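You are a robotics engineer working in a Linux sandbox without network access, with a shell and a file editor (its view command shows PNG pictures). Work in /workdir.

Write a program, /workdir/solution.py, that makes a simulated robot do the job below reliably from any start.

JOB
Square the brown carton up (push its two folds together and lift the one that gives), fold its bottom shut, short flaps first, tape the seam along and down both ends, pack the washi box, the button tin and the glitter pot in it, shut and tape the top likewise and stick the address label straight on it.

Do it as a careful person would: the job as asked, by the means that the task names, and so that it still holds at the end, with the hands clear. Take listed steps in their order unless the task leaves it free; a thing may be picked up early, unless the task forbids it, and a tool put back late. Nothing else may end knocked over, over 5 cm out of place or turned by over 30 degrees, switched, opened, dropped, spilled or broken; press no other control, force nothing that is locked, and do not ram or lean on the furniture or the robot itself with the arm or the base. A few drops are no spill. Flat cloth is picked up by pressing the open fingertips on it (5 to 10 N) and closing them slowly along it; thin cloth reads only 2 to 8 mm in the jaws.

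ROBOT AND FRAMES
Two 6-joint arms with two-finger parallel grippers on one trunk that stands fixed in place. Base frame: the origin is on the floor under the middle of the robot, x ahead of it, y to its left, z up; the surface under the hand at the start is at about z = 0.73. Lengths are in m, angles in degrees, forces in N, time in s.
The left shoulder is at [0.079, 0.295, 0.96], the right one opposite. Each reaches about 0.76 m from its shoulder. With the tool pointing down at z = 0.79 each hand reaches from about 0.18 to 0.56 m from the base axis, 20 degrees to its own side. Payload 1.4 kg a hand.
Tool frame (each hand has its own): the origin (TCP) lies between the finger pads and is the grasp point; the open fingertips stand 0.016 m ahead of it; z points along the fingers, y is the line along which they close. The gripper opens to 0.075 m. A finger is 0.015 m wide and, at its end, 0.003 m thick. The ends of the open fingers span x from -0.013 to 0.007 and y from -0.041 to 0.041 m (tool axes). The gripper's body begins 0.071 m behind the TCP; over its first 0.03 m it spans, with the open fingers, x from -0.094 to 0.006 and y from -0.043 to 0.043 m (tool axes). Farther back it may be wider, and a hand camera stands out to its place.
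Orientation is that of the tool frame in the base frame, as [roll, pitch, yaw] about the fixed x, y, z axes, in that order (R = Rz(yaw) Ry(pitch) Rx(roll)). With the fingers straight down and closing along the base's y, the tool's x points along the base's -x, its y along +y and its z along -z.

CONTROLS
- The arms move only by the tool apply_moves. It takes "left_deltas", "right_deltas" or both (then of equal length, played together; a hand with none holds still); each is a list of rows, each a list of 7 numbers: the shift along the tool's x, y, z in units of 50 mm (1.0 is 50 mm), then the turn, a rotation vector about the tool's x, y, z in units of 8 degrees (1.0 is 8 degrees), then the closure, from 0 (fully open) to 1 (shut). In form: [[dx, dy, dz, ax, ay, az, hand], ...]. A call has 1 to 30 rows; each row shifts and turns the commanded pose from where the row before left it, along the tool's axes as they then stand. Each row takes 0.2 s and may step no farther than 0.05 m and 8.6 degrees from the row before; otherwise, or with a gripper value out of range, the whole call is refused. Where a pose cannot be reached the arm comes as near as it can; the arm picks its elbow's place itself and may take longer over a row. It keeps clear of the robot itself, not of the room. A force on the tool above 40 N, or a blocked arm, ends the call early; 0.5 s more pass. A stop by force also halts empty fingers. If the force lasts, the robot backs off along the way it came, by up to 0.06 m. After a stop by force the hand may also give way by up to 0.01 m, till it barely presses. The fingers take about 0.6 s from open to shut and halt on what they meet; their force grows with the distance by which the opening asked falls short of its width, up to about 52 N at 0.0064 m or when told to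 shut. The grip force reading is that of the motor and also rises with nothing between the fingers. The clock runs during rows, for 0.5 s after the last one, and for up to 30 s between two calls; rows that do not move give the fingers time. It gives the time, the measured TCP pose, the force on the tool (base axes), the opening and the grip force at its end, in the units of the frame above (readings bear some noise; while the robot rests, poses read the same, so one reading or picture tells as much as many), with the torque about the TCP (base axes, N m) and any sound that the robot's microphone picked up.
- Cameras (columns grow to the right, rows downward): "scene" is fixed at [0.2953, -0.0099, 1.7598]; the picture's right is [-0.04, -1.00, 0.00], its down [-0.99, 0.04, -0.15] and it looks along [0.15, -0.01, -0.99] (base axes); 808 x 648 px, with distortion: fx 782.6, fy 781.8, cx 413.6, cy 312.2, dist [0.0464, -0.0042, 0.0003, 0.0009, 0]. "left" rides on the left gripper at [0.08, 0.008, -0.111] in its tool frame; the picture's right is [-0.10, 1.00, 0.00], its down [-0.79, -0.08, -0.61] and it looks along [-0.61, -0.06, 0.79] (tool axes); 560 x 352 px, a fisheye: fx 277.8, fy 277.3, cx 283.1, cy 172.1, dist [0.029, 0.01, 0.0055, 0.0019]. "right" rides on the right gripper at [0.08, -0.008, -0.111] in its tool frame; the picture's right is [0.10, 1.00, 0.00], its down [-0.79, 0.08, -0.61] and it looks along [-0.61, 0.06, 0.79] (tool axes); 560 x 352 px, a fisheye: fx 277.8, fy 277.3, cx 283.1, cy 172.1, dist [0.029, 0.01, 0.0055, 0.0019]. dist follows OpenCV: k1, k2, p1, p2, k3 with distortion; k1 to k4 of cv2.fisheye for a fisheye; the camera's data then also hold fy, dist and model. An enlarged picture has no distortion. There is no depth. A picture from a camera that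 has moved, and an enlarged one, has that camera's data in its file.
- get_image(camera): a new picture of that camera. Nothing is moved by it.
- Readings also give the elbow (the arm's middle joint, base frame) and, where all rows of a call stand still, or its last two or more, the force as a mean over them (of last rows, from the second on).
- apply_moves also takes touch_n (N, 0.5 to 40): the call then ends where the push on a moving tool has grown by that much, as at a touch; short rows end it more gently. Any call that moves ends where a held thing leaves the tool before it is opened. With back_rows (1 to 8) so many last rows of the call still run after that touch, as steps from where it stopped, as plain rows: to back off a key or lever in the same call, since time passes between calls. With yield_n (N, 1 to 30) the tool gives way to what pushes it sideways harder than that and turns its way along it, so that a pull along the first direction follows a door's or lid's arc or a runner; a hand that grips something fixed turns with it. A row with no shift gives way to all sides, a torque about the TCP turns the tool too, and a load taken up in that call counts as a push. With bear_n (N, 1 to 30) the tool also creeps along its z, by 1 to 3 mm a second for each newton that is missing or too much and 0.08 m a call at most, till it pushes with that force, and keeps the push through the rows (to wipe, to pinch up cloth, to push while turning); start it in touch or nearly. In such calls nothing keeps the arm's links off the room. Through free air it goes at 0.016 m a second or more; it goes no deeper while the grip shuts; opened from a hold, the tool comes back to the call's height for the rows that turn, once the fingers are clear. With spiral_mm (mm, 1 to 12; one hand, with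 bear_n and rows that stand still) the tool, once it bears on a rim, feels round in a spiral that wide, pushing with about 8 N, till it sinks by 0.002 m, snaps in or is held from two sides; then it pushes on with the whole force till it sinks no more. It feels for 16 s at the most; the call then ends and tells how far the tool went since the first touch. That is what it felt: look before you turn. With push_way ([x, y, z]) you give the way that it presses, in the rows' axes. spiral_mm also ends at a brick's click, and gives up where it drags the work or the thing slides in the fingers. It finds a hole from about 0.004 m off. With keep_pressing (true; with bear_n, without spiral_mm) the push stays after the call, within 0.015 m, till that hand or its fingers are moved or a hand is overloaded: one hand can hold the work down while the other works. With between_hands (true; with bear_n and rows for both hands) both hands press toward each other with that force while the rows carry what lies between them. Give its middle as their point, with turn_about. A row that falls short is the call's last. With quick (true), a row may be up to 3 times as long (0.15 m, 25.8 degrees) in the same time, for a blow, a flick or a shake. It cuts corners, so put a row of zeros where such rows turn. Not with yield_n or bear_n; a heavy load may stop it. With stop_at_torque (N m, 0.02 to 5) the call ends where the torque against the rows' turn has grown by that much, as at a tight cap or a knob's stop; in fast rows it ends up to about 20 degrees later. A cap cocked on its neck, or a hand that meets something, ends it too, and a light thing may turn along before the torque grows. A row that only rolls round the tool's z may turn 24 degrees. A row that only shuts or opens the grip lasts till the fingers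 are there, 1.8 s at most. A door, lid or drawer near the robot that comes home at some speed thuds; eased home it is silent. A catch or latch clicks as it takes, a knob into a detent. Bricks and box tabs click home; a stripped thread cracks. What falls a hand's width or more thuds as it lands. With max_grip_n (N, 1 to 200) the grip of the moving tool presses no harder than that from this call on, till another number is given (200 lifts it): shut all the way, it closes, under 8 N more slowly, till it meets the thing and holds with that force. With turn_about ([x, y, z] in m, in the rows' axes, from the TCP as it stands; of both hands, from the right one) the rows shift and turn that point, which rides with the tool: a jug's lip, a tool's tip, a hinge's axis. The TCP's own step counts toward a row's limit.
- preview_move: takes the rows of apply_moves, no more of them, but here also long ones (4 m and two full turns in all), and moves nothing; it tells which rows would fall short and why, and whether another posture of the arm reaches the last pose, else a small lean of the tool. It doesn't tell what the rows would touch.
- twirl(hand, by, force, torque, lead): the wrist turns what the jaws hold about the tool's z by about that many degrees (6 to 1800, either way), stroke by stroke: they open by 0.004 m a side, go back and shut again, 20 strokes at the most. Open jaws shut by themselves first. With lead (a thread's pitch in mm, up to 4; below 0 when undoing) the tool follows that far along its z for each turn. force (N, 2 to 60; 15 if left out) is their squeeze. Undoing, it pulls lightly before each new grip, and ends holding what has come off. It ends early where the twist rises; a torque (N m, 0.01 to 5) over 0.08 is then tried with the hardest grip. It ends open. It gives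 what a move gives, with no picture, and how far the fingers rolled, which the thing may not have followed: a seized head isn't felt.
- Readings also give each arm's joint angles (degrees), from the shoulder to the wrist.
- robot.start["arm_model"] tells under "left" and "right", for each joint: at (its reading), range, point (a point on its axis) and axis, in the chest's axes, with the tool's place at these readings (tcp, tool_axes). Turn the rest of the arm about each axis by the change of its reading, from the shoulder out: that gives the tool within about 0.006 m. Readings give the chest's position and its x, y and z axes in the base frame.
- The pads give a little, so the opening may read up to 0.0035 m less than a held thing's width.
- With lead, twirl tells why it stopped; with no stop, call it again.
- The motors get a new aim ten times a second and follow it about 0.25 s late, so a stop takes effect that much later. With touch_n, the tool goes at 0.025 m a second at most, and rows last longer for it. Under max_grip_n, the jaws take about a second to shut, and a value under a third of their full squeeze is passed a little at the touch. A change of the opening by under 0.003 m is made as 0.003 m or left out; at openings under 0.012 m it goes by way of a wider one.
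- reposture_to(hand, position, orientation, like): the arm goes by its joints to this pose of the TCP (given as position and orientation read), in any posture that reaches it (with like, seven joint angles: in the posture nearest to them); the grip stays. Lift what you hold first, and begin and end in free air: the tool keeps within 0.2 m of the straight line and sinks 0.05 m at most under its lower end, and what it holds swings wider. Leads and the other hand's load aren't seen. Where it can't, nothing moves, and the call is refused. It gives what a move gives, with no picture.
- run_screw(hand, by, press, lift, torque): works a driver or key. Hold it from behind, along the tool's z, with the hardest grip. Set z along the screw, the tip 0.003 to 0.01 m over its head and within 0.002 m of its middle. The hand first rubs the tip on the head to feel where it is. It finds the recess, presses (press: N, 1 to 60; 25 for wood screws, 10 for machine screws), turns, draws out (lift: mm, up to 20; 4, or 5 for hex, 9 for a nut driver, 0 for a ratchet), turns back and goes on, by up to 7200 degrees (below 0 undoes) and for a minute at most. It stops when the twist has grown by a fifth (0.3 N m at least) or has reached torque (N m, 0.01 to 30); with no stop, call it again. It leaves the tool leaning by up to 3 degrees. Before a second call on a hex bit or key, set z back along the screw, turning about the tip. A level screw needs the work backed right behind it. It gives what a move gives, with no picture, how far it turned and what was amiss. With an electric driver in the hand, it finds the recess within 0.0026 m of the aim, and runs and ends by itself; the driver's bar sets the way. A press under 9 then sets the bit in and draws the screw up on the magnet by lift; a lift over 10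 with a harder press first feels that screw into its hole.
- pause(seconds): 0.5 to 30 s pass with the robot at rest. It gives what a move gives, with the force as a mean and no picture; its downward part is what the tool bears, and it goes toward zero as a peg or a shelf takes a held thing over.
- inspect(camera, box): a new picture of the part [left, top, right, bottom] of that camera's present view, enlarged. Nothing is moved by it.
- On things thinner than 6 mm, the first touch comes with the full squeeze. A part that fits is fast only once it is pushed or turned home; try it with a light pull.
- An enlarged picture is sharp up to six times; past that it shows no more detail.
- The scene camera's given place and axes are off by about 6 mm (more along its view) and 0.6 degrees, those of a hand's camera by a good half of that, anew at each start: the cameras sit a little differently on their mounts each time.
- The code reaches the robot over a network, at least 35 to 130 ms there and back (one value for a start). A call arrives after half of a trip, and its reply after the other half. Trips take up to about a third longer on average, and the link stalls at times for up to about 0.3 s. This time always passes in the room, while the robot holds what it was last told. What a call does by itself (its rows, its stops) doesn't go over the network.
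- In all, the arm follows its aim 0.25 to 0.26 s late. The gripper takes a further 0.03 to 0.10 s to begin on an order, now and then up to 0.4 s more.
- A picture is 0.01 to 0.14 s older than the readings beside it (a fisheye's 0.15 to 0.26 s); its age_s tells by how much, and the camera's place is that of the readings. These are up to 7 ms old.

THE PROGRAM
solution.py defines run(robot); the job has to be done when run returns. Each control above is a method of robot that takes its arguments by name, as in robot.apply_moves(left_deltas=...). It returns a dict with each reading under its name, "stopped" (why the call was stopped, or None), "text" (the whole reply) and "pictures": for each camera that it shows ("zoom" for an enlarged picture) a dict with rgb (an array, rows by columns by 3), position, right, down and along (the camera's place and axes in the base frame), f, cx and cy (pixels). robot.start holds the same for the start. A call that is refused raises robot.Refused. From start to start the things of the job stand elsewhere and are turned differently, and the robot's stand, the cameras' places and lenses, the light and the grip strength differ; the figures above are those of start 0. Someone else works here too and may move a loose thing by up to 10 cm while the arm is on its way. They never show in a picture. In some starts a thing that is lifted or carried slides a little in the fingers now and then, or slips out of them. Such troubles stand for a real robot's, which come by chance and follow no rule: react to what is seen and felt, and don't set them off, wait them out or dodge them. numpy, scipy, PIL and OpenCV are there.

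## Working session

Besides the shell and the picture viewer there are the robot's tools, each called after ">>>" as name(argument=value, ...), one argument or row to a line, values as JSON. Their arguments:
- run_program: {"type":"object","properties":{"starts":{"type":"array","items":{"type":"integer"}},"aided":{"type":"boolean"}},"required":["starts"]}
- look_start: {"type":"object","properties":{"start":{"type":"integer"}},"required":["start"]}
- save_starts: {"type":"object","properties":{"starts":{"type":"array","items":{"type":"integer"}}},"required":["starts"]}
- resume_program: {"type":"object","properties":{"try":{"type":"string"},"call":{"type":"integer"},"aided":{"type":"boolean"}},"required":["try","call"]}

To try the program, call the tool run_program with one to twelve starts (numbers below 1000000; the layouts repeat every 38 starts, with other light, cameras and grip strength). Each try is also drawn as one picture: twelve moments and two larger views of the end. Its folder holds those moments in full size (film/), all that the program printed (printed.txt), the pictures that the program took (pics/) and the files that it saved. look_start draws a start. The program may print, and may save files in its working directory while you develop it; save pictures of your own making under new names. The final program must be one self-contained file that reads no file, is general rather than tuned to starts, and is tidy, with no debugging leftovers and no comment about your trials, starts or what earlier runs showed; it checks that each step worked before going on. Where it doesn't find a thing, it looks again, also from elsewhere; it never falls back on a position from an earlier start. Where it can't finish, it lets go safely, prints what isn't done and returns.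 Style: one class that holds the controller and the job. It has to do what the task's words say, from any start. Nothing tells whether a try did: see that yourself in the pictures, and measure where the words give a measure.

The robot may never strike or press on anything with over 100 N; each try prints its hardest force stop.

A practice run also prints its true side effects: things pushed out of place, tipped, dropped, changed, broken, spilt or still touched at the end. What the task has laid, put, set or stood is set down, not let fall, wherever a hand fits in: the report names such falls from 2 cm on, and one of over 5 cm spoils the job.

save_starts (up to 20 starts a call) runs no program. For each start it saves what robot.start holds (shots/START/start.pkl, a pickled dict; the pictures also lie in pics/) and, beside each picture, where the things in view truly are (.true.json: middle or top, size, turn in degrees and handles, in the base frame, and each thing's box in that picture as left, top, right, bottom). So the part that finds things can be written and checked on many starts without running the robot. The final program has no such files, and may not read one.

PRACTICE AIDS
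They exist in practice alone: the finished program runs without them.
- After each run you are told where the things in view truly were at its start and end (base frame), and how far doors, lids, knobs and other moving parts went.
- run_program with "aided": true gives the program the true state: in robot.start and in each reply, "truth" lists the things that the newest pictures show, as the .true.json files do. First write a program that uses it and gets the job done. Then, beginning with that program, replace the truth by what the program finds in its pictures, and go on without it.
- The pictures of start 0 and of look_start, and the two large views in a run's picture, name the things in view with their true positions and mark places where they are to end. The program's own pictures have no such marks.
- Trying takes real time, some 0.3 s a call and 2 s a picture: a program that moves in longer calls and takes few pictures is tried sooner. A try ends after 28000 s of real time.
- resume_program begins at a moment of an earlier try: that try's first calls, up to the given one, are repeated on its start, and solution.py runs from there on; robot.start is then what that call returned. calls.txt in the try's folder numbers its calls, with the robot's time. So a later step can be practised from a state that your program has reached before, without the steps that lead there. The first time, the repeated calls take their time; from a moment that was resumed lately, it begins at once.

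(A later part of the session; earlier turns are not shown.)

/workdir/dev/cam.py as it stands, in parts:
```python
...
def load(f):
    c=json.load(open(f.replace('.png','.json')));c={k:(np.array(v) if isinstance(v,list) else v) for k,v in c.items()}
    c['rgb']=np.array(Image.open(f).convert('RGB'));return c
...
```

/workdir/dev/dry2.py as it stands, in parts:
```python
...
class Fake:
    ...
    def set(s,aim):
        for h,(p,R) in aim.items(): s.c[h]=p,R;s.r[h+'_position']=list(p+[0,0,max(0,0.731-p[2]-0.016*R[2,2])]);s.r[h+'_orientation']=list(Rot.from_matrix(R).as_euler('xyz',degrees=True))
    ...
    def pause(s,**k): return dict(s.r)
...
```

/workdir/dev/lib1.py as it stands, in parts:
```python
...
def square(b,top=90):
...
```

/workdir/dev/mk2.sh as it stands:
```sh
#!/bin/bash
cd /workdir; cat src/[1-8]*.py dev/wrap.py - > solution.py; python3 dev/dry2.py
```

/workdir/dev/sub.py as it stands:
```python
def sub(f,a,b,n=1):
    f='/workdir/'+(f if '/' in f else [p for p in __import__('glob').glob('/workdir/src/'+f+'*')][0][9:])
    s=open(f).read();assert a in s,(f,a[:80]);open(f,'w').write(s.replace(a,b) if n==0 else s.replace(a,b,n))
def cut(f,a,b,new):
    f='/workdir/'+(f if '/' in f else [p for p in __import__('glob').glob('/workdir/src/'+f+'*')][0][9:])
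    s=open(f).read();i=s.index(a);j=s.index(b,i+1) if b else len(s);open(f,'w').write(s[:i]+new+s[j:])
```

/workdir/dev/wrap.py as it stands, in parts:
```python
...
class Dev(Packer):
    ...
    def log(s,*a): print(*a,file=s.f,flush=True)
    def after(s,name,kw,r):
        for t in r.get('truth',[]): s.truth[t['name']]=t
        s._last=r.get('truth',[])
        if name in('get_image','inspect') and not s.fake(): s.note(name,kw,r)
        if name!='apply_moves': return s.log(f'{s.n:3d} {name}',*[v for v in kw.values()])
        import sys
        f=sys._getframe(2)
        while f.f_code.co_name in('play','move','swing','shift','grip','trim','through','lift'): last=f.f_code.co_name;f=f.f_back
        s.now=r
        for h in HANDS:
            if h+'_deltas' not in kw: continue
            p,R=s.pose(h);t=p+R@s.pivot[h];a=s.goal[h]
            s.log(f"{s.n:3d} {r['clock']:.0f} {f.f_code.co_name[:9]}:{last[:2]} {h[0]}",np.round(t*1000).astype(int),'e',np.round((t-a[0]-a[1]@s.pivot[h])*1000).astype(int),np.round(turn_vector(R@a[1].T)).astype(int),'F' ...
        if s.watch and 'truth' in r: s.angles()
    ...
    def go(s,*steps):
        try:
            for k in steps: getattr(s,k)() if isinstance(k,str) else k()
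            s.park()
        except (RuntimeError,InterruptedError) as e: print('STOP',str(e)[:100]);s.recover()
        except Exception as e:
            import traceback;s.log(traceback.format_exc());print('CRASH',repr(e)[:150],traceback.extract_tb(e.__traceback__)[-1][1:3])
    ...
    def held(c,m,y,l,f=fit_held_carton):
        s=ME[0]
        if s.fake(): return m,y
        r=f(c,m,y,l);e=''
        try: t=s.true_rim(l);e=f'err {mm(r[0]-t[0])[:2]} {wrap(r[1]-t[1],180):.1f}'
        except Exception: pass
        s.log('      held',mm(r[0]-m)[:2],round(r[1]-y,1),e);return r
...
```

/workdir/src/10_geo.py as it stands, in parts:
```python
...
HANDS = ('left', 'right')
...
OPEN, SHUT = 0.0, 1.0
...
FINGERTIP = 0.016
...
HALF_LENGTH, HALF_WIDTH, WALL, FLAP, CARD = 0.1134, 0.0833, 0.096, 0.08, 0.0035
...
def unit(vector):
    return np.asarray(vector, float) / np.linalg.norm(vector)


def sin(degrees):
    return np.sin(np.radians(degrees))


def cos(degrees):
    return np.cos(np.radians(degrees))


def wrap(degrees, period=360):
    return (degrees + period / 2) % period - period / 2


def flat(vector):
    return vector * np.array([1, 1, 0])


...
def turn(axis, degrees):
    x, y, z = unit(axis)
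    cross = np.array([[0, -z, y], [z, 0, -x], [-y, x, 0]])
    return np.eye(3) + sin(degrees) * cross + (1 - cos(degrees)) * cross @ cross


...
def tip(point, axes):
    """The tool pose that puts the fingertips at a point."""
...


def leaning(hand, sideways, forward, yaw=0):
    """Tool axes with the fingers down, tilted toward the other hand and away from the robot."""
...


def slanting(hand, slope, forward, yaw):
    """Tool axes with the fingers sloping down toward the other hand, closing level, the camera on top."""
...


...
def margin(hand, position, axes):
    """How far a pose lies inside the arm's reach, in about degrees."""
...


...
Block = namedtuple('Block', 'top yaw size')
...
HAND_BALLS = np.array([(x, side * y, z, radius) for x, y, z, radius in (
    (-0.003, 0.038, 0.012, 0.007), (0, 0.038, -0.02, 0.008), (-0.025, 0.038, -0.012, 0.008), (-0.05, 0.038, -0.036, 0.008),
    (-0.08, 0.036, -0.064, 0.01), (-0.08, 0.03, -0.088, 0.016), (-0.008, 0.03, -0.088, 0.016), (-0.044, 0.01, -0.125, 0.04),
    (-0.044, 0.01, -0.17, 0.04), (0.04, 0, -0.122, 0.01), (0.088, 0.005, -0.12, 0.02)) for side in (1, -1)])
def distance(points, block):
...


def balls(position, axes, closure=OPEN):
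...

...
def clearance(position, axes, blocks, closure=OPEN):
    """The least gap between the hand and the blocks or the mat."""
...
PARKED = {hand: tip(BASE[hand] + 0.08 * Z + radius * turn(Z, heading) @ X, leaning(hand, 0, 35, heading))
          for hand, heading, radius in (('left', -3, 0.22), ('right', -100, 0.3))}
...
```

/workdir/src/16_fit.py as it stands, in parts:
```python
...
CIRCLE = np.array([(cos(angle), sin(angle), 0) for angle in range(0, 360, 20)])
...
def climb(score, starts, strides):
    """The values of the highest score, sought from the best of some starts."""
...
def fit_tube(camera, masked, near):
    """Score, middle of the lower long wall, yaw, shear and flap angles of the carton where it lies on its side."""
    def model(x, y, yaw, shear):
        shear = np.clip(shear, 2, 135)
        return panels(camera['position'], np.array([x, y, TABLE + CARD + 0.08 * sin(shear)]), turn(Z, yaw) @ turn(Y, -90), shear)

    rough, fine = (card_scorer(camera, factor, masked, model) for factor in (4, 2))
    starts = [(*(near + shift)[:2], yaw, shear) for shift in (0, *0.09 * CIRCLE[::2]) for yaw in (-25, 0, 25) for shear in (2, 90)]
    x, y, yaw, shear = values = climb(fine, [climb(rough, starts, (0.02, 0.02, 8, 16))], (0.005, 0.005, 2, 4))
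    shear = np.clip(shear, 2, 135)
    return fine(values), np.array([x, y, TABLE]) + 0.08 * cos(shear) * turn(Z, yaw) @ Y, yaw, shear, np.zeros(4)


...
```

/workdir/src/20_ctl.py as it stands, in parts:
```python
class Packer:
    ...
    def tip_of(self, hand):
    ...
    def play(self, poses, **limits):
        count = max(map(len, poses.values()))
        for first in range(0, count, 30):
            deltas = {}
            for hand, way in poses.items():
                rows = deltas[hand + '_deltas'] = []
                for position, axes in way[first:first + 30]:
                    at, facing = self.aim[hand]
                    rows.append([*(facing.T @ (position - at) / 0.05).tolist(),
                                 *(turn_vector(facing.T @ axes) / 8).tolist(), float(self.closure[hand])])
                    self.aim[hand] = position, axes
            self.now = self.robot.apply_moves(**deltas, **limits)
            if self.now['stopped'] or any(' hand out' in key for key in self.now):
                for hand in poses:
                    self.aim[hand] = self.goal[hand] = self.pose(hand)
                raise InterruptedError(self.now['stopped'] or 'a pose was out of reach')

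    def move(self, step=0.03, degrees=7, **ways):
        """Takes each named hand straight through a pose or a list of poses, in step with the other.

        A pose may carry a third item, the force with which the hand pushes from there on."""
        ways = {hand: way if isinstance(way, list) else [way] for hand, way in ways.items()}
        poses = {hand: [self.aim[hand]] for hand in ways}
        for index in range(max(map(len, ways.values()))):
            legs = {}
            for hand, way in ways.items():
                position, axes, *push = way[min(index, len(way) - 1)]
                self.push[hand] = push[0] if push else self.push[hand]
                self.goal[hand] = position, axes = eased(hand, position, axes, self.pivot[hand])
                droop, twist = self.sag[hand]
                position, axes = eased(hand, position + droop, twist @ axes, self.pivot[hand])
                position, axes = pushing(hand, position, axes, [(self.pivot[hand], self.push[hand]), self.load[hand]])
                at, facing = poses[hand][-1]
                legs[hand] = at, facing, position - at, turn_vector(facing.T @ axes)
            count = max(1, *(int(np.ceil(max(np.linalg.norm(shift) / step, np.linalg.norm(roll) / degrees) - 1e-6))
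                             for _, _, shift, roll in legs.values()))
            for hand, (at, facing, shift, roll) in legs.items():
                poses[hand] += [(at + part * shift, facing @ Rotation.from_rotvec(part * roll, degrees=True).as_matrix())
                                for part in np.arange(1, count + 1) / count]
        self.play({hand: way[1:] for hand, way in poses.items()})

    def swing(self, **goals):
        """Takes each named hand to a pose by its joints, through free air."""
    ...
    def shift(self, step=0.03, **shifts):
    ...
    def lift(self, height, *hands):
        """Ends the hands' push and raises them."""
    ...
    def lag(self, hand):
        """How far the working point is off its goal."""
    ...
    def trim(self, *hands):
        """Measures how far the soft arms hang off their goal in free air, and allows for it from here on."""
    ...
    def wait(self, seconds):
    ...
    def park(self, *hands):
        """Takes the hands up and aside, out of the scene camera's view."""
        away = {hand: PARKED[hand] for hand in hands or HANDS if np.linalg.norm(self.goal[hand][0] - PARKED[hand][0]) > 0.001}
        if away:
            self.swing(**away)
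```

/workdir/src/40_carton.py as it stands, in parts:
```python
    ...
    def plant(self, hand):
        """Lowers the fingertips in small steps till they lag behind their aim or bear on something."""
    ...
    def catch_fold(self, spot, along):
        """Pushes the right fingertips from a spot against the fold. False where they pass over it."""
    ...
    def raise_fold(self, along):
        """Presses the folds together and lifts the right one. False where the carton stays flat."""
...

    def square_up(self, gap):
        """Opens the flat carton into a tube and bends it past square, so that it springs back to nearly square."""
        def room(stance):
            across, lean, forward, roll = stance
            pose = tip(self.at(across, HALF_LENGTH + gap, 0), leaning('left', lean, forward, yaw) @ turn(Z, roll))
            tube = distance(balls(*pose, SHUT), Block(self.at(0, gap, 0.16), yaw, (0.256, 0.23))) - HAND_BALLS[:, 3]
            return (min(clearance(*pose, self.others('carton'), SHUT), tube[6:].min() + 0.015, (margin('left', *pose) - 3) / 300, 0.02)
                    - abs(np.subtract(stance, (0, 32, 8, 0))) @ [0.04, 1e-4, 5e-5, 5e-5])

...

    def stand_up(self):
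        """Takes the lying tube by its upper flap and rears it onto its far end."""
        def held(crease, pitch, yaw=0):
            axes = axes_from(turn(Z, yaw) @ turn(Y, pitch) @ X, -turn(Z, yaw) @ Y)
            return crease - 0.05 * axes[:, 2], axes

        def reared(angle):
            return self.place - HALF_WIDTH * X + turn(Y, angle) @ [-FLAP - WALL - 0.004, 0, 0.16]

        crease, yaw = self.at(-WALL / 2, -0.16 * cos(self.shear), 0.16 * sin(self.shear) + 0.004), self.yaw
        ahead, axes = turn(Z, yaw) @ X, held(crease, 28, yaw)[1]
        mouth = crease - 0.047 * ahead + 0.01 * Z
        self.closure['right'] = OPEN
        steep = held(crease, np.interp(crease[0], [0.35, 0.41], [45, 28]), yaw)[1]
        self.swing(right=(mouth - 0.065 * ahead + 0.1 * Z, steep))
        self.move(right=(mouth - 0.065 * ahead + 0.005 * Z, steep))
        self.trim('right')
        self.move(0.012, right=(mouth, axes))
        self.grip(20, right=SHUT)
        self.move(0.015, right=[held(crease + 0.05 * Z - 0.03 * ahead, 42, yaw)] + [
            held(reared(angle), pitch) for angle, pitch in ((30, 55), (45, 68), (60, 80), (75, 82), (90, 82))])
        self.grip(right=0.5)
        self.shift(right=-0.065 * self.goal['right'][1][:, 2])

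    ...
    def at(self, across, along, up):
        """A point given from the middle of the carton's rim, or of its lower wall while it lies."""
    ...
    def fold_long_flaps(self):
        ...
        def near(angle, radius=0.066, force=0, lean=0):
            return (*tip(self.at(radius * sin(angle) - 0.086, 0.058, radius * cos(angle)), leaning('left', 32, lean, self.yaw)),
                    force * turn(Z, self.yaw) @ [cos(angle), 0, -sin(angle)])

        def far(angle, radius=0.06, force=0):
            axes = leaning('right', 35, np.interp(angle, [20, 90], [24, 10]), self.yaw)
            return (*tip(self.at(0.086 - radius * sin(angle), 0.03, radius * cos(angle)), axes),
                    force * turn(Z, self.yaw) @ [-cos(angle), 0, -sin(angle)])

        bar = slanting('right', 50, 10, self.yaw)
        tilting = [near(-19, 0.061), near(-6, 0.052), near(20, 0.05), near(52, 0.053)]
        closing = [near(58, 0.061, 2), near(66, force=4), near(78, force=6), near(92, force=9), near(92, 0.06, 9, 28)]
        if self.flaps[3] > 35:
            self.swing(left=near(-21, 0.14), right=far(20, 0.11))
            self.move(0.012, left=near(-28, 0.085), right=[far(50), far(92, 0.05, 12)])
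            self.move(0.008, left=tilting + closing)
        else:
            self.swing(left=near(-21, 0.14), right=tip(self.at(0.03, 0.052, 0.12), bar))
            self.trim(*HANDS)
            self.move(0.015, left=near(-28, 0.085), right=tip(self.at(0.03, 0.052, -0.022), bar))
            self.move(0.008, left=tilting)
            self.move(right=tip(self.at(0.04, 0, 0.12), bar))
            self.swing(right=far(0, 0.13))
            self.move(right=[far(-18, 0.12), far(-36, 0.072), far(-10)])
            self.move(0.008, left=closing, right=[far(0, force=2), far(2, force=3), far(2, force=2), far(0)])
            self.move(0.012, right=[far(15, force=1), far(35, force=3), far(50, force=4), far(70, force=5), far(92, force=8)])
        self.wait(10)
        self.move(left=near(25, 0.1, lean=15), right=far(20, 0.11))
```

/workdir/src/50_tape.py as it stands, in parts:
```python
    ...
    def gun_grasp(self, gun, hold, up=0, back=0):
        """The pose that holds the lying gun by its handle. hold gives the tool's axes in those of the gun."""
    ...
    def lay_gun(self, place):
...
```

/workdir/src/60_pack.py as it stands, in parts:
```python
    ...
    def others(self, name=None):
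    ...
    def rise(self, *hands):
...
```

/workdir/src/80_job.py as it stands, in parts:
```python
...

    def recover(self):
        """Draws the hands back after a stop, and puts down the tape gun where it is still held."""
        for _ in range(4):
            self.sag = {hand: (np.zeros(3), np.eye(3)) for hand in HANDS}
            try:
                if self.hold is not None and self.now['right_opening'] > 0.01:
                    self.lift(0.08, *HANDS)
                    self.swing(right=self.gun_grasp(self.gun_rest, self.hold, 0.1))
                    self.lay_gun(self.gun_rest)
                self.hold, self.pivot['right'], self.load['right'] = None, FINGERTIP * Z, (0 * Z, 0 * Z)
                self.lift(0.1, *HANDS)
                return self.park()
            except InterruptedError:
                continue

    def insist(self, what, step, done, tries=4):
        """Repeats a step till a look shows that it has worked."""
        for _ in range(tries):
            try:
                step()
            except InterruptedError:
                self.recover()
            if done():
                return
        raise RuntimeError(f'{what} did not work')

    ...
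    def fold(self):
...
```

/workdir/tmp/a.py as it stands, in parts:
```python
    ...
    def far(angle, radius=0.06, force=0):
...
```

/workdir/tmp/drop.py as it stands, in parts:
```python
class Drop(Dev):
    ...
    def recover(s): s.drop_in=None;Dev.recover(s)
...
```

>>> resume_program(
  try="091_start0",
  call=137,
  aided=true,
)

```text
start 0: the program ran to its end; ended at 264 s after 12 calls; force stops 0; side effects: none; picture: runs/092_start0/film.png
truly, at the start (base frame, m): brown carton middle [0.472, -0.069, 0.732], turned -83.0 degrees; washi box middle [0.386, 0.161, 0.75], turned -55.0 degrees; brown carton inside top [0.43, -0.075, 0.813], turned -83.0 degrees; button tin middle [0.426, 0.249, 0.752], turned -42.0 degrees; glitter pot middle [0.481, 0.178, 0.761], turned -52.0 degrees; address label middle [0.546, 0.285, 0.811], turned -52.0 degrees; brown carton left bottom flap middle [0.384, -0.05, 0.738], turned to 0.0 degrees (shut 90.0, open 0.0); brown carton front bottom flap middle [0.384, -0.081, 0.732], turned to 0.0 degrees (shut 90.0, open 0.0); brown carton left wall middle [0.468, -0.04, 0.738], turned to 2.0 degrees (shut 90.0, open 0.0); card mat middle [0.489, 0.241, 0.733], turned -52.0 degrees; brown carton back bottom flap middle [0.404, -0.239, 0.741], turned to 0.0 degrees (shut 90.0, open 0.0); brown carton back wall middle [0.492, -0.228, 0.741], turned to 178.0 degrees (shut 90.0, open 0.0); label feeder middle [0.566, 0.301, 0.773], turned -52.0 degrees; brown carton left top flap middle [0.553, -0.029, 0.738], turned to 0.0 degrees (shut 90.0, open 0.0); brown carton front top flap middle [0.56, -0.058, 0.732], turned to 0.0 degrees (shut 90.0, open 0.0); brown carton back top flap middle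 [0.581, -0.217, 0.741], turned to 0.0 degrees (shut 90.0, open 0.0)
truly, at the end (base frame, m): brown carton middle [0.383, -0.185, 0.859], turned -127.0 degrees; washi box middle [0.386, 0.161, 0.75], turned -55.0 degrees; brown carton inside top [0.448, -0.235, 0.901], turned -127.0 degrees; button tin middle [0.426, 0.249, 0.752], turned -42.0 degrees; glitter pot middle [0.481, 0.178, 0.761], turned -52.0 degrees; address label middle [0.546, 0.285, 0.811], turned -52.0 degrees; card mat middle [0.489, 0.241, 0.733], turned -52.0 degrees; label feeder middle [0.566, 0.301, 0.773], turned -52.0 degrees
truly, parts that move: brown carton left bottom flap turns from 90 (shut) to 0 (open) degrees: 0 at the start, 0 to 121.5 on the way, 90 at the end; brown carton front bottom flap turns from 90 (shut) to 0 (open) degrees: 0 at the start, 0 to 90.3 on the way, 90.3 at the end; brown carton left wall turns from 90 (shut) to 0 (open) degrees: 2 at the start, 2 to 135 on the way, 92.1 at the end; brown carton back bottom flap turns from 90 (shut) to 0 (open) degrees: 0 at the start, -15.1 to 90.3 on the way, 90.3 at the end; brown carton back wall turns from 90 (shut) to 0 (open) degrees: 178 at the start, 45 to 178 on the way, 87.9 at the end; brown carton left top flap turns from 90 (shut) to 0 (open) degrees: 0 at the start, 0 to 0 on the way, 0 at the end; brown carton front top flap turns from 90 (shut) to 0 (open) degrees: 0 at the start, -0.7 to 4.7 on the way, 3.3 at the end; brown carton back top flap turns from 90 (shut) to 0 (open) degrees: 0 at the start, 0 to 7.2 on the way, 1.5 at the end
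```

```bash
cd /workdir && dev/lg2 092_start0 137 148 120; ls runs/092_start0/pics; cat dev/mont.py; dev/lg2 085_start0 117 125 120
```

```text
138 253 f:mo r [546 -116 965] e [10 0 0] [0 -2 0] F [10 0 1] o 0 m 48 
wall 92 B [90,90,90,14] T [0,0,3,2] [0.458,-0.146,0.901] -101.0 90
139 254 f:mo r [531 -113 959] e [14 2 2] [1 -3 -1] F [10 2 3] o 0 m 46 
wall 92 B [90,90,90,25] T [0,0,3,2] [0.458,-0.146,0.901] -101.0 90
140 inspect scene [387, 131, 618, 327]
141 get_image left
142 get_image right
143 256 f:mo r [525 -113 953] e [20 2 7] [1 -4 -1] F [6 0 7] o 0 m 44 
wall 92 B [90,90,90,31] T [0,0,3,2] [0.457,-0.146,0.901] -101.0 90
144 257 f:mo r [523 -113 936] e [28 1 9] [0 -7 -1] F [1 -2 7] o 0 m 42 
wall 92 B [90,90,90,44] T [0,0,3,2] [0.457,-0.146,0.901] -101.0 90
145 inspect scene [387, 131, 618, 327]
146 get_image left
147 get_image right
148 259 f:mo r [513 -112 908] e [21 2 3] [0 -4 -2] F [0 1 8] o 0 m 41 
wall 92 B [90,90,90,90] T [0,0,3,2] [0.457,-0.146,0.901] -101.0 90
171_zoom.json
171_zoom.png
172_left.json
172_left.png
173_right.json
173_right.png
176_zoom.json
176_zoom.png
177_left.json
177_left.png
178_right.json
178_right.png
import sys,glob,os
from PIL import Image, ImageDraw
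# usage: mont.py run pattern [cols] [width]
def last(): return sorted(glob.glob('/workdir/runs/*'),key=lambda p:int(os.path.basename(p).split('_')[0]))[-1]
run=sys.argv[1]
run=last() if run=='L' else glob.glob(f'/workdir/runs/{run}*')[0]
fs=[]
for p in sys.argv[2].split(','): fs+=sorted(glob.glob(f'{run}/{p}'))
cols=int(sys.argv[3]) if len(sys.argv)>3 else 2
w=int(sys.argv[4]) if len(sys.argv)>4 else 700
if len(sys.argv)>5: fs=eval('fs['+sys.argv[5]+']')
ims=[Image.open(f).convert('RGB') for f in fs]
ims=[i.resize((w,int(i.height*w/i.width)),Image.LANCZOS) for i in ims]
rows=[ims[i:i+cols] for i in range(0,len(ims),cols)]
H=sum(max(i.height for i in r) for r in rows)
W=Image.new('RGB',(w*cols,H));y=0;k=0
for r in rows:
    for j,i in enumerate(r):
        W.paste(i,(j*w,y));ImageDraw.Draw(W).text((j*w+3,y+3),os.path.basename(fs[k]),fill=(255,255,0));k+=1
    y+=max(i.height for i in r)
W.save('/workdir/tmp/m.png');print(run,len(fs),W.size)
117 213 fold_long:mo l [335 -76 985] e [-1 -2 3] [0 0 0] F [0 0 2] o 0 m 35 the right forearm leant on something, up to 
117 213 fold_long:mo r [491 -92 896] e [0 3 9] [2 1 0] F [-2 0 7] o 0 m 17 the right forearm leant on something, up to 4
wall 89 B [100,118,0,2] T [0,0,0,4] [0.467,-0.144,0.901] -92.0 90
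118 216 fold_long:mo l [406 -84 951] e [-4 -9 12] [-3 1 0] F [-8 4 5] o 0 m 32 the right forearm leant on something, up 
wall 91 B [102,118,35,2] T [0,0,-1,6] [0.471,-0.15,0.901] -92.0 90
119 218 fold_long:mo r [508 -131 1026] e [7 2 -1] [1 0 -1] F [-5 1 -1] o 0 m 19 
wall 91 B [84,88,35,2] T [0,0,-1,6] [0.471,-0.15,0.901] -92.0 90
120 221 fold_long:sw r [543 -101 1038] e [-4 -1 1] [1 2 -1] F [2 0 1] o 0 m 22 
121 222 fold_long:mo r [561 -103 965] e [4 -2 -1] [0 0 0] F [8 -1 2] o 0 m 44 
wall 91 B [84,88,36,10] T [0,0,0,2] [0.466,-0.151,0.901] -93.0 90
122 226 fold_long:mo l [420 -81 903] e [-14 -7 -2] [-2 3 -3] F [-1 2 11] o 0 m 68 
122 226 fold_long:mo r [553 -102 970] e [6 -1 3] [0 -2 0] F [-4 0 -1] o 0 m 46 
wall 92 B [90,90,90,7] T [0,0,4,2] [0.456,-0.151,0.901] -96.0 90
123 229 fold_long:mo r [500 -98 908] e [13 2 3] [1 -3 -1] F [-2 0 8] o 0 m 42 
wall 92 B [90,90,90,90] T [0,0,2,3] [0.459,-0.151,0.901] -96.0 90
124 pause 10
125 241 fold_long:mo l [426 -83 1004] e [8 -8 6] [-2 -2 1] F [-5 2 -1] o 0 m 41 
125 241 fold_long:mo r [512 -101 1008] e [2 -1 -3] [0 -1 1] F [0 0 -2] o 0 m 41 
wall 91 B [88,88,53,53] T [0,0,1,2] [0.459,-0.151,0.901] -96.0 90
```

```bash
cd /workdir && python3 dev/mont.py 092_start0 "pics/176*.png,pics/177*.png,pics/178*.png" 3 520
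```

```text
/workdir/runs/092_start0 3 (1560, 417)
```

View /workdir/tmp/m.png

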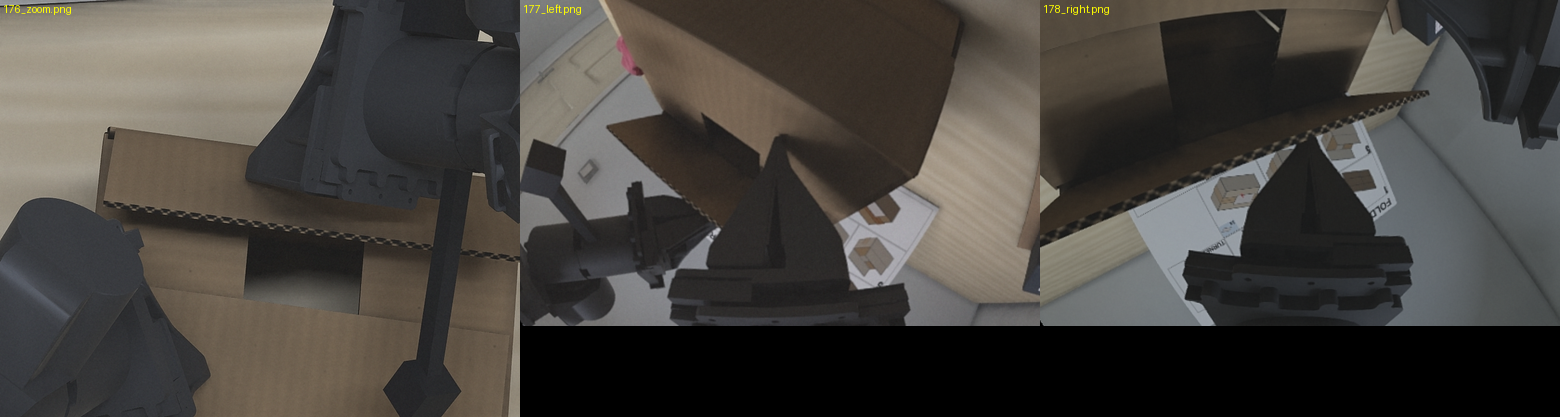

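```bash
cd /workdir && grep -h "out of reach" runs/08[5-9]*/log.txt runs/09*/log.txt | sed 's/\[ */[/g; s/  */ /g' | grep -v recover | cut -c1-260 | head; grep -n "^1[45][0-9]" runs/091_start9/calls.txt | grep -i -m3 "reach" | cut -c1-400; cat dev/bc.py
```

```text
150 262 spread_lo:th l [378 -255 990] e [-2 -23 -27] [-4 -2 -2] F [-4 9 2] o 0 m 4 left hand out of reach, approached as far as the arm can:row 2 (row 2: the arm would meet the other arm; short by 0.009 m and 1.0 degrees)
150 262 spread_lo:th r [419 -122 963] e [3 17 -54] [-1 5 5] F [-7 -4 -1] o 0 m 3 left hand out of reach, approached as far as the arm can:row 2 (row 2: the arm would meet the other arm; short by 0.009 m and 1.0 degrees)
431 858 slide:th l [494 -335 755] e [84 -296 -44] [-25 -23 17] F [6 -1 3] o 0 m 62 stopped in row 6 (left hand): the arm was blocked (hand on something outside); the commanded pose is now the measured one left hand out of reach, approached as far as the arm ca
431 858 slide:th r [412 -620 796] e [-69 -314 -3] [-3 5 -26] F [-3 4 -1] o 0 m 39 stopped in row 6 (left hand): the arm was blocked (hand on something outside); the commanded pose is now the measured one left hand out of reach, approached as far as the arm can
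379 725 set_down:gr r [448 -268 763] e [2 8 12] [4 0 0] F [-1 0 1] o 64 m 41 right hand out of reach, approached as far as the arm can:row 1 (row 1: the arm can't take that pose from this posture; short by 0.0 m and 3.0 degre
207 317 fold_shor:sw l [442 -25 998] e [-3 2 -4] [1 0 0] F [-7 3 -3] o 0 m 28 right hand out of reach, approached as far as the arm can:row 14 (row 14: joint 4 at its end (1 is at the shoulder); short by 0.01 m and 2.0 degrees
207 317 fold_shor:sw r [453 -372 1010] e [-2 -13 8] [1 0 -3] F [-5 2 -2] o 0 m 3 right hand out of reach, approached as far as the arm can:row 14 (row 14: joint 4 at its end (1 is at the shoulder); short by 0.01 m and 2.0 degrees
 trouble folding the short flaps a pose was out of reach
610 1108 slide:sw l [220 -460 847] e [59 14 27] [6 -6 1] F [-2 9 3] o 0 m 2 left hand out of reach, approached as far as the arm can:row 25 (row 25: the arm would meet the robot's body; short by 0.026 m and 3.0 degrees)
610 1108 slide:sw r [408 -682 920] e [-15 -9 11] [-2 2 -3] F [-4 10 -2] o 0 m 9 left hand out of reach, approached as far as the arm can:row 25 (row 25: the arm would meet the robot's body; short by 0.026 m and 3.0 degrees)
# benchmark of the carton fit: bc.py PATTERN [every]
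exec(open('/workdir/dev/ds.py').read())
from multiprocessing import Pool
every=int(sys.argv[2]) if len(sys.argv)>2 else 1
def one(run):
    out=[]
    for k,d in enumerate(looks(run,'find_carton')):
        if k%every or 'brown carton inside' not in d['all']: continue
        I=d['all']['brown carton inside'];z=I['top'][2];lv=UPRIGHT if z<0.745 else UPENDED if z>0.895 else None
        if lv is None or d.get('level') in(None,LYING) and z<.8: continue
        t=true_rim(d['T'],lv)
        if np.isnan(t[1]): continue
        c=d['camera'];near=d['things']['carton'][0]
        if np.linalg.norm((near-t[0])[:2])>0.1: continue
        g=d['gun'];r=fit_carton(c,board(d)+gun_parts(gun_at(*g[0][:2],g[1]),c["position"])[1:],lv,near)
        out.append((d['name'],lv==UPRIGHT,np.linalg.norm((r[1]-t[0])[:2])*1000,wrap(r[2]-t[1],180),r[3],r[4],np.array([d['all'].get(f'brown carton {k} '+('top' if lv==UPRIGHT else 'bottom')+' flap',{}).get('now',np.nan) for k in('left','right','front','back')])))
    return out
R=sum(Pool(2).map(one,[os.path.basename(p) for p in sorted(glob.glob('/workdir/data/'+sys.argv[1]))],1),[])
e=np.array([r[2] for r in R]);a=np.abs([r[3] for r in R]);print(len(R),'mm',np.percentile(e,[50,90,99]),'deg',np.percentile(a,[50,90,99]))
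for r in R:
    if r[2]>10+abs(r[4]-90)*2 or abs(r[3])>4 or max(abs(np.sort(r[5][k:k+2])-np.sort(r[6][k:k+2])).max() for k in(0,2))>15: print(r[0],r[1],round(r[2]),round(r[3],1),round(r[4]),r[5],r[6].round())
```

```bash
cd /workdir && dev/lg2 091_start9 117 122 300; dev/lg2 089_start7 207 209 100; grep -l "^379 725 set_down:gr" runs/*/log.txt
```

```text
117 197 stand_up:mo r [504 -165 974] e [-38 4 31] [1 0 -1] F [-7 -2 -2] o 3 m 4 
wall 55 B [0,0,0,4] T [-1,0,1,0] [0.456,-0.141,0.904] -92.0 88
118 198 stand_up:mo r [553 -167 961] e [11 2 17] [1 -5 -1] F [-6 -2 14] o 3 m 4 
wall 58 B [0,-7,0,18] T [-1,0,0,13] [0.501,-0.151,0.904] -92.0 98
119 200 stand_up:gr r [553 -168 965] e [11 1 22] [1 -5 -1] F [-8 -3 -3] o 37 m 4 right hand out of reach, approached as far as the arm can:row 1 (row 1: the arm can't take that pose from this posture; short by 0.0 m and 4.0 degre
wall 58 B [0,-1,0,3] T [-1,0,0,1] [0.475,-0.149,0.903] -91.0 92
trouble standing the carton up a pose was out of reach
recover
120 202 recover:li l [281 288 1140] e [2 -1 0] [-1 -1 0] F [-1 -1 -4] o 0 m 4 
120 202 recover:li r [542 -166 1039] e [-11 2 -27] [0 1 0] F [5 2 2] o 37 m 6 
wall 58 B [0,-1,0,3] T [-1,0,0,1] [0.471,-0.149,0.901] -92.0 90
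121 208 park:sw l [275 287 1038] e [-5 -1 -2] [0 1 0] F [1 1 2] o 0 m 25 
121 208 park:sw r [0 -592 1017] e [-8 4 -23] [1 1 1] F [0 -3 2] o 37 m 32 
122 inspect scene [77, 124, 619, 585]
carton B [453 -194] -3 59 [-2 0 0 2] err [-18 -45] -0.5
207 317 fold_shor:sw l [442 -25 998] e [-3 2 -4] [1 0 0] F [-7 3 -3] o 0 m 28 right hand out of reac
207 317 fold_shor:sw r [453 -372 1010] e [-2 -13 8] [1 0 -3] F [-5 2 -2] o 0 m 3 right hand out of r
wall 76 B [0,0,1,1] T [0,0,1,1] [0.453,-0.174,0.901] -89.0 90
trouble folding the short flaps a pose was out of reach
recover
208 318 recover:li l [448 -30 1103] e [6 -5 6] [-1 -2 0] F [-6 3 -5] o 0 m 9 
208 318 recover:li r [449 -373 1106] e [-5 -1 -4] [0 1 1] F [2 1 -1] o 0 m 6 
209 321 park:sw l [274 281 1037] e [-5 -7 -3] [-2 1 1] F [1 -1 3] o 0 m 25 
209 321 park:sw r [11 -595 1037] e [4 0 -3] [2 0 2] F [-2 -4 2] o 0 m 32 
runs/087_start26/log.txt
```

```bash
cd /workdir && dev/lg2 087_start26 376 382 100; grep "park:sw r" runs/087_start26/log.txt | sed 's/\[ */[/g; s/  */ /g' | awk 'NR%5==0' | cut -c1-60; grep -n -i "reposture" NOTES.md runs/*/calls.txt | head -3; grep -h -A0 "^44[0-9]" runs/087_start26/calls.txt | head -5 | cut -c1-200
```

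```text
376 721 set_down:mo r [445 -278 772] e [-1 -3 0] [0 0 1] F [0 -1 1] o 51 m 42 
377 721 set_down:tr r [446 -277 771] e [0 -2 -2] [0 0 1] F [-2 0 2] o 51 m 41 
378 723 set_down:mo r [447 -269 761] e [1 7 10] [3 0 0] F [0 -3 11] o 51 m 41 
379 725 set_down:gr r [448 -268 763] e [2 8 12] [4 0 0] F [-1 0 1] o 64 m 41 right hand out of reach
wall 90 B [90,90,90,90] T [0,0,0,0] [0.465,-0.348,0.738] 89.0 90
recover
380 727 recover:li l [283 285 1145] e [3 -3 5] [0 -2 0] F [-1 -1 -2] o 64 m 4 
380 727 recover:li r [452 -273 847] e [4 -5 -16] [0 -1 0] F [0 0 -2] o 64 m 28 
381 731 park:sw l [272 286 1041] e [-7 -3 1] [0 1 0] F [1 0 2] o 64 m 25 
381 731 park:sw r [13 -598 1029] e [5 -2 -11] [0 -1 -1] F [-1 -2 2] o 64 m 32 
wall 90 B [90,90,90,90] T [0,0,0,0] [0.45,-0.362,0.738] 84.0 90
382 736 travel:sw r [480 -378 950] e [1 -2 -14] [1 0 -1] F [-4 -2 -1] o 75 m 25 
wall 90 B [90,90,90,90] T [-1,0,-2,0] [0.45,-0.362,0.738] 84.0 90
 96 147 park:sw r [11 -593 1039] e [3 3 -1] [1 -1 0] F [-1 -
183 342 park:sw r [12 -594 1040] e [4 2 0] [0 -2 -1] F [0 -2
269 516 park:sw r [11 -593 1037] e [3 3 -3] [1 0 1] F [0 -2 
381 731 park:sw r [13 -598 1029] e [5 -2 -11] [0 -1 -1] F [-
451 875 park:sw r [13 -594 1039] e [5 1 -1] [1 -2 -1] F [0 -
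537 1066 park:sw r [12 -599 1040] e [5 -4 0] [-2 -1 0] F [0 
634 1275 park:sw r [11 -597 1043] e [3 -2 3] [-1 -1 0] F [0 
440 859.2 s apply_moves
441 860.4 s apply_moves
442 861.1 s apply_moves
443 862.5 s apply_moves
444 863.5 s apply_moves
```

```bash
cd /workdir && cat dev/sub.py && cat > tmp/e.py <<'E'
exec(open('dev/sub.py').read())
cut('40',"    def square_up(self, gap):","    def stand_up(self):",'''    def stop_fold(self, gap):
        """Plants the left fingertips a gap away from the carton's left fold. Returns how far across the carton they stand."""
        def pose(across, lean, forward, roll, up=0):
            return tip(self.at(across, HALF_LENGTH + gap, up), leaning('left', lean, forward, self.yaw) @ turn(Z, roll))

        def room(stance):
            tube = distance(balls(*pose(*stance), SHUT), Block(self.at(0, gap, 0.16), self.yaw, (0.256, 0.23))) - HAND_BALLS[:, 3]
            return (min(clearance(*pose(*stance), self.others('carton'), SHUT), tube[6:].min() + 0.015,
                        (margin('left', *pose(*stance)) - 3) / 300, 0.02) - abs(np.subtract(stance, (0, 32, 8, 0))) @ [0.04, 1e-4, 5e-5, 5e-5])

        stance = max(product((0, -0.025), (24, 32, 40), (-5, 8, 20, 32), range(-45, 46, 15)), key=room)
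        self.closure['left'] = SHUT
        self.swing(left=pose(*stance, 0.16))
        self.move(left=pose(*stance, 0.028))
        self.trim('left')
        self.shift(left=-0.01 * Z)
        self.plant('left')
        return stance[0]

    def open_tube(self, across):
        """Opens the flat carton half way, trying the fold at several heights. Returns where its lower right fold is."""
        spot, along, axes = self.at(across, -0.287, 0), turn(Z, self.yaw) @ Y, leaning('right', 20, 0, self.yaw)
        self.swing(right=tip(spot + 0.16 * Z, axes))
        self.move(right=tip(spot + 0.028 * Z, axes))
        self.trim('right')
        self.shift(right=-0.014 * Z)
        spot[2] = self.plant('right') + 0.012
        for _ in range(7):
            if not self.catch_fold(spot, along):
                spot[2] -= 0.002
            elif self.raise_fold(along):
                return self.tip_of('right') - self.lag('right') - 0.16 * sin(45) * (Z - along)
            else:
                spot[2] += 0.0025
        raise InterruptedError('the carton did not open')

    def square_up(self, gap):
        """Opens the carton into a tube and bends it past square, so that it springs back to nearly square."""
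        def wall(angle):
            return 0.16 * (sin(angle) * Z - cos(angle) * along)

        def corner(angle, squeeze=0, press=0):
            return (*tip(hinge + wall(angle), leaning('right', np.interp(angle, [45, 85], [20, 32]), 5, self.yaw)),
                    squeeze * along - press * unit(wall(angle)))

        def on_top(angle, press=0, inboard=0.09, up=0):
            return (*tip(flat(hinge) + wall(angle) + inboard * along + (stop[2] + 0.007 + up) * Z, leaning('left', 32, 10, self.yaw)),
                    -press * unit(wall(angle)))

        along, across = turn(Z, self.yaw) @ Y, self.stop_fold(gap)
        stop = self.tip_of('left')
        self.closure['right'] = SHUT
        if self.shear < 20:
            hinge = self.open_tube(across)
        else:
            hinge = self.at(across, gap - HALF_LENGTH - 0.008, -0.008)
            position, axes, _ = corner(self.shear)
            self.swing(right=(position - 0.055 * along + 0.06 * Z, axes))
            self.move(0.012, right=[(position - 0.055 * along, axes)] + [corner(angle, 4) for angle in np.linspace(self.shear, 58, 3)])
        self.move(0.012, right=[corner(58, 4), corner(72, 3, 1), corner(85, 1, 4), corner(95, 0, 5)])
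        self.move(left=[(*tip(stop + aside * along + up * Z, self.goal['left'][1]), 0 * Z) for aside, up in ((0.015, 0.03), (0.025, 0.1))]
                  + [on_top(95, 0, 0.26, 0.03), on_top(95, up=0.03)])
        self.move(0.008, left=on_top(95, 10))
        stages = ((105, 10), (115, 9), (125, 6), (135, 3))
        self.move(0.012, left=[on_top(*stage) for stage in stages], right=[corner(angle, 0, 4) for angle, _ in stages])
        self.wait(15)
        self.move(0.015, left=[on_top(angle, 3) for angle in (120, 105, 92)], right=[corner(angle, 0, 3) for angle in (120, 105, 92)])
        self.move(0.015, left=on_top(90, up=0.05), right=(corner(88)[0] + 0.05 * Z, *corner(88)[1:]))

''')
sub('16',"shear = np.clip(shear, 2, 135)\n        return","shear = np.clip(shear, 2, 105)\n        return")
sub('16',"shear = np.clip(shear, 2, 135)\n    return","shear = np.clip(shear, 2, 105)\n    return")
sub('16','''    starts = [(*(near + shift)[:2], yaw, shear) for shift in (0, *0.09 * CIRCLE[::2]) for yaw in (-25, 0, 25) for shear in (2, 90)]
    x, y, yaw, shear = values = climb(fine, [climb(rough, starts, (0.02, 0.02, 8, 16))], (0.005, 0.005, 2, 4))''',
'''    starts = [climb(rough, [(*(near + shift)[:2], yaw, shear) for shift in (0, *0.09 * CIRCLE[::2]) for yaw in (-25, 0, 25)],
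                    (0.02, 0.02, 8, 16)) for shear in (2, 45, 90)]
    x, y, yaw, shear = values = climb(fine, starts, (0.005, 0.005, 2, 4))''')
cut('40',"        else:\n            self.swing(left=near(-21, 0.14), right=tip(self.at(0.03, 0.052, 0.12), bar))","        self.wait(10)",'''        else:
            if self.flaps[2] > 35:
                self.swing(left=near(20, 0.11))
                self.move(0.012, left=near(50))
            else:
                self.swing(left=near(-21, 0.14), right=tip(self.at(0.03, 0.052, 0.12), bar))
                self.trim(*HANDS)
                self.move(0.015, left=near(-28, 0.085), right=tip(self.at(0.03, 0.052, -0.022), bar))
                self.move(0.008, left=tilting)
                self.move(right=tip(self.at(0.04, 0, 0.12), bar))
            self.swing(right=far(0, 0.13))
            self.move(right=[far(-18, 0.12), far(-36, 0.072), far(-18)])
            self.move(0.008, left=closing, right=[far(-6, force=2), far(0, force=3), far(0, force=2), far(-3)])
            pull = 3
            for angle, force in ((15, 1), (35, 3), (50, 4), (62, 5), (76, 6), (92, 8)):
                position, axes, push = far(angle, force=force)
                self.move(0.012, right=(position, axes, push - pull * min(2 * cos(angle), 1) * ahead))
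                pull = np.clip(pull + 250 * self.lag('right') @ ahead, 0, 12)
''')
sub('40',"        bar = slanting('right', 50, 10, self.yaw)\n","        bar, ahead = slanting('right', 50, 10, self.yaw), turn(Z, self.yaw) @ X\n        self.closure.update(left=SHUT, right=SHUT)\n")
cut('80',"    def recover(self):","    def insist(",'''    def recover(self):
        """Draws the hands back after a stop, and puts down the tape gun where it is still held."""
        for height in (0.06, 0.04, 0.02, 0):
            self.sag = {hand: (np.zeros(3), np.eye(3)) for hand in HANDS}
            try:
                self.lift(height, *(hand for hand in HANDS if not self.parked(hand)))
                if self.hold is not None and self.now['right_opening'] > 0.01:
                    self.swing(right=self.gun_grasp(self.gun_rest, self.hold, 0.1))
                    self.lay_gun(self.gun_rest)
                self.hold, self.pivot['right'], self.load['right'] = None, FINGERTIP * Z, (0 * Z, 0 * Z)
                self.rise(*HANDS)
                self.park()
                return self.realign()
            except (InterruptedError, self.robot.Refused):
                continue

''')
sub('20','''        away = {hand: PARKED[hand] for hand in hands or HANDS if np.linalg.norm(self.goal[hand][0] - PARKED[hand][0]) > 0.001}
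        if away:
            self.swing(**away)
''','''        away = {hand: PARKED[hand] for hand in hands or HANDS if not self.parked(hand)}
        if away:
            self.swing(**away)

    def parked(self, hand):
        return np.linalg.norm(self.goal[hand][0] - PARKED[hand][0]) < 0.001

    def realign(self):
        """Gives the parked hands their pose outright: after a stop it is only roughly known where they aim."""
        for hand, (position, axes) in PARKED.items():
            self.now = self.robot.reposture_to(hand=hand, position=position.tolist(), like=list(self.now[hand + '_joint angles']),
                                               orientation=Rotation.from_matrix(axes).as_euler('xyz', degrees=True).tolist())
            self.aim[hand] = position, axes
''')
sub('20',"        for index in range(max(map(len, ways.values()))):","        for index in range(max(map(len, ways.values()), default=0)):")
sub('20',"        count = max(map(len, poses.values()))","        count = max(map(len, poses.values()), default=0)")
E
python3 tmp/e.py; cat dev/dry2.py
```

```text
def sub(f,a,b,n=1):
    f='/workdir/'+(f if '/' in f else [p for p in __import__('glob').glob('/workdir/src/'+f+'*')][0][9:])
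    s=open(f).read();assert a in s,(f,a[:80]);open(f,'w').write(s.replace(a,b) if n==0 else s.replace(a,b,n))
def cut(f,a,b,new):
    f='/workdir/'+(f if '/' in f else [p for p in __import__('glob').glob('/workdir/src/'+f+'*')][0][9:])
    s=open(f).read();i=s.index(a);j=s.index(b,i+1) if b else len(s);open(f,'w').write(s[:i]+new+s[j:])
import sys,pickle,os
import numpy as np
from scipy.spatial.transform import Rotation as Rot
os.chdir('/workdir/tmp');sys.path.insert(0,'/workdir')
import solution as S
C={};exec(open('/workdir/dev/caps.py').read(),C);DEV=[]
i0=S.Dev.__init__
def init(s,*a,**k):
    i0(s,*a,**k);s.n0=s.n;DEV.append(s)
S.Dev.__init__=init
class Fake:
    g={'left':0,'right':0}
    Refused=ValueError
    def __init__(s):
        s.start=pickle.load(open('/workdir/shots/'+os.environ.get('S','22')+'/start.pkl','rb'));s.r=dict(s.start);s.n=0;s.c={h:(np.array(s.r[h+'_position']),Rot.from_euler('xyz',s.r[h+'_orientation'],degrees=True).as_matrix()) for h in('left','right')}
        import json;s.start['truth']=sum((json.load(open('/workdir/shots/'+os.environ.get('S','22')+f'/pics/000_{k}.true.json'))['things'] for k in('left','right','scene')),[]);s.r.pop('truth',0)
    def set(s,aim):
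        for h,(p,R) in aim.items(): s.c[h]=p,R;s.r[h+'_position']=list(p+[0,0,max(0,0.731-p[2]-0.016*R[2,2])]);s.r[h+'_orientation']=list(Rot.from_matrix(R).as_euler('xyz',degrees=True))
    def apply_moves(s,**k):
        s.n+=1;n=0;W={h:[s.c[h]] for h in s.c}
        for h in('left','right'):
            p,R=s.c[h];worst=9
            for row in k.get(h+'_deltas',[]):
                assert np.linalg.norm(row[:3])<=1 and np.linalg.norm(row[3:6])*8<=8.6,row
                p=p+R@np.array(row[:3])*0.05;R=R@Rot.from_rotvec(np.array(row[3:6])*8,degrees=True).as_matrix()
                m=S.margin(h,p,R);W[h].append((p,R));s.g[h]=row[6]
                if m<worst: worst=m;w=(p,S.joints(h,p,R))
            if worst<-0.3: print('UNREACHABLE call',s.n,h,round(worst,1),w[0],np.round(w[1][0]),round(w[1][1],3))
            n=max(n,len(k.get(h+'_deltas',[])));s.set({h:(p,R)})
        G=[]
        for i in range(n+1):
            l,r=[W[h][min(i,len(W[h])-1)] for h in('left','right')]
            A=C['arm_pts']('left',*l,s.g['left']);B=C['arm_pts']('right',*r,s.g['right'])
            if DEV and DEV[0].load['right'][1].any() and DEV[0].load['right'][0][0]>0: B=B+C['gun_pts'](*r)
            G.append(C['gap'](A,B))
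        if min(G)<0.015: print('close call',s.n+(DEV[0].n0 if DEV else 0),'row',int(np.argmin(G)),'of',n,round(min(G)*1000),'mm')
        s.r['right_opening']=0.022;s.r['stopped']=None;s.r['clock']+=0.6+0.2*n;return dict(s.r)
    def get_image(s,camera): return dict(s.r,pictures=s.start['pictures'])
    def pause(s,**k): return dict(s.r)
    def inspect(s,**k): return dict(s.r,pictures={'zoom':s.start['pictures']['scene']})
e0=S.eased
def eased(h,p,R,piv):
    q,Q=e0(h,p,R,piv);k=np.linalg.norm(S.turn_vector(R.T@Q))
    if k>4: print('eased call',f.n+1,h,round(k),np.round(S.joints(h,p,R)[0]),round(S.joints(h,p,R)[1],3))
    return q,Q
S.eased=eased
for k in('catch_fold','raise_fold','take'):
    if hasattr(S.Packer,k): setattr(S.Packer,k,(lambda g:lambda *a:g(*a) or True)(getattr(S.Packer,k)))
f=Fake();S.run(f);print('dry ok',f.n,'calls',round(f.r['clock']),'s')
```

```bash
cd /workdir && export OMP_NUM_THREADS=1 && cat > tmp/e.py <<'E'
exec(open('dev/sub.py').read())
sub('dev/dry2.py',"    def pause(s,**k)","    def reposture_to(s,hand,position,orientation,like): s.set({hand:(np.array(position),Rot.from_euler('xyz',orientation,degrees=True).as_matrix())});return dict(s.r)\n    def pause(s,**k)")
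sub('dev/wrap.py',"        if name!='apply_moves': return s.log(f'{s.n:3d} {name}',*[v for v in kw.values()])","        if name=='reposture_to': return s.log(f'{s.n:3d} {name}',r['text'][:150].replace('\\n',' '))\n        if name!='apply_moves': return s.log(f'{s.n:3d} {name}',*[v for v in kw.values()])")
E
python3 tmp/e.py; dev/lg2 091_start9 74 80 80; cat > tmp/a.py <<'E'
def run(robot):
    b=Dev(robot);b.go('prepare','open_carton','fold')
E
for S in 22 9 3 31; do S=$S dev/mk2.sh < tmp/a.py; done
```

```text
74 113 park:sw l [282 288 1040] e [3 0 0] [0 0 1] F [0 -1 2] o 0 m 25 
74 113 park:sw r [9 -598 1041] e [1 -3 1] [-1 0 1] F [0 -2 2] o 0 m 32 
75 inspect scene [176, 149, 722, 614]
carton L [478 -173] 1 7 [0 0 0 0] err [-3 -3] -0.3
76 117 square_up:sw l [474 -40 893] e [-2 2 3] [1 0 0] F [-8 3 -1] o 0 m 41 
76 117 square_up:sw r [482 -464 889] e [1 -4 -1] [-1 0 0] F [-8 3 -1] o 0 m 5 
77 118 square_up:mo l [472 -40 758] e [-4 2 0] [1 1 0] F [0 1 2] o 0 m 60 
77 118 square_up:mo r [481 -463 757] e [0 -3 -1] [-1 0 0] F [-6 4 0] o 0 m 7 
78 119 square_up:tr l [477 -42 758] e [1 0 0] [0 0 0] F [-5 3 2] o 0 m 60 
78 119 square_up:tr r [482 -461 757] e [1 -1 -1] [0 0 0] F [-8 4 2] o 0 m 6 
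79 120 square_up:sh l [477 -42 749] e [1 -1 1] [0 0 0] F [-2 0 3] o 0 m 59 
79 120 square_up:sh r [478 -459 747] e [-3 1 3] [0 1 0] F [0 0 3] o 0 m 7 
80 121 plant:sh l [478 -43 745] e [2 -1 0] [0 0 0] F [-5 2 3] o 0 m 59 
eased call 75 left 8 [41. 67. 14. 70. 74. 48.] 1.053
eased call 82 right 4 [ 23.  63.  14.  96.  93. -67.] 1.014
eased call 85 right 6 [ 24.  56.  14. 100.  95. -66.] 1.027
dry ok 108 calls 195 s
eased call 71 left 8 [41. 69. 14. 67. 74. 49.] 1.047
eased call 74 left 6 [42. 73. 14. 64. 74. 49.] 1.038
eased call 75 left 10 [42. 68. 14. 69. 74. 50.] 1.078
eased call 85 right 8 [ 21.  56.  14. 101.  94. -69.] 1.031
eased call 91 left 8 [38. 58. 14. 79. 78. 45.] 1.047
dry ok 108 calls 194 s
eased call 30 left 8 [49. 71. 14. 75. 96. 50.] 1.061
eased call 71 left 8 [45. 69. 14. 66. 76. 52.] 1.049
eased call 72 left 6 [45. 72. 14. 63. 76. 52.] 1.03
eased call 74 left 6 [46. 73. 14. 63. 76. 53.] 1.041
eased call 75 left 12 [46. 68. 14. 68. 76. 53.] 1.081
eased call 85 right 8 [ 18.  56.  14. 103.  92. -73.] 1.033
eased call 91 left 10 [40. 59. 14. 78. 80. 47.] 1.077
eased call 100 left 6 [40. 68. 14. 77. 66. 44.] 1.04
eased call 100 left 8 [39. 69. 14. 76. 66. 44.] 1.049
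eased call 100 left 8 [39. 70. 14. 75. 66. 43.] 1.046
eased call 100 left 6 [39. 72. 14. 73. 66. 43.] 1.038
dry ok 108 calls 195 s
eased call 71 left 12 [44. 70. 14. 66. 75. 51.] 1.087
eased call 72 left 10 [44. 73. 14. 63. 75. 51.] 1.069
eased call 73 left 6 [43. 73. 14. 63. 74. 50.] 1.032
eased call 74 left 6 [43. 73. 14. 63. 74. 50.] 1.032
eased call 74 left 12 [45. 73. 14. 62. 76. 52.] 1.08
eased call 75 left 16 [45. 69. 14. 67. 76. 52.] 1.118
eased call 85 right 8 [ 17.  55.  14. 103.  92. -73.] 1.023
eased call 91 left 10 [41. 59. 14. 77. 80. 48.] 1.08
eased call 96 left 6 [41. 68. 14. 76. 67. 46.] 1.029
eased call 100 left 8 [41. 68. 14. 76. 66. 45.] 1.043
eased call 100 left 8 [40. 69. 14. 76. 66. 45.] 1.052
eased call 100 left 8 [40. 70. 14. 74. 66. 44.] 1.049
eased call 100 left 6 [40. 72. 14. 73. 66. 44.] 1.041
dry ok 108 calls 195 s
```

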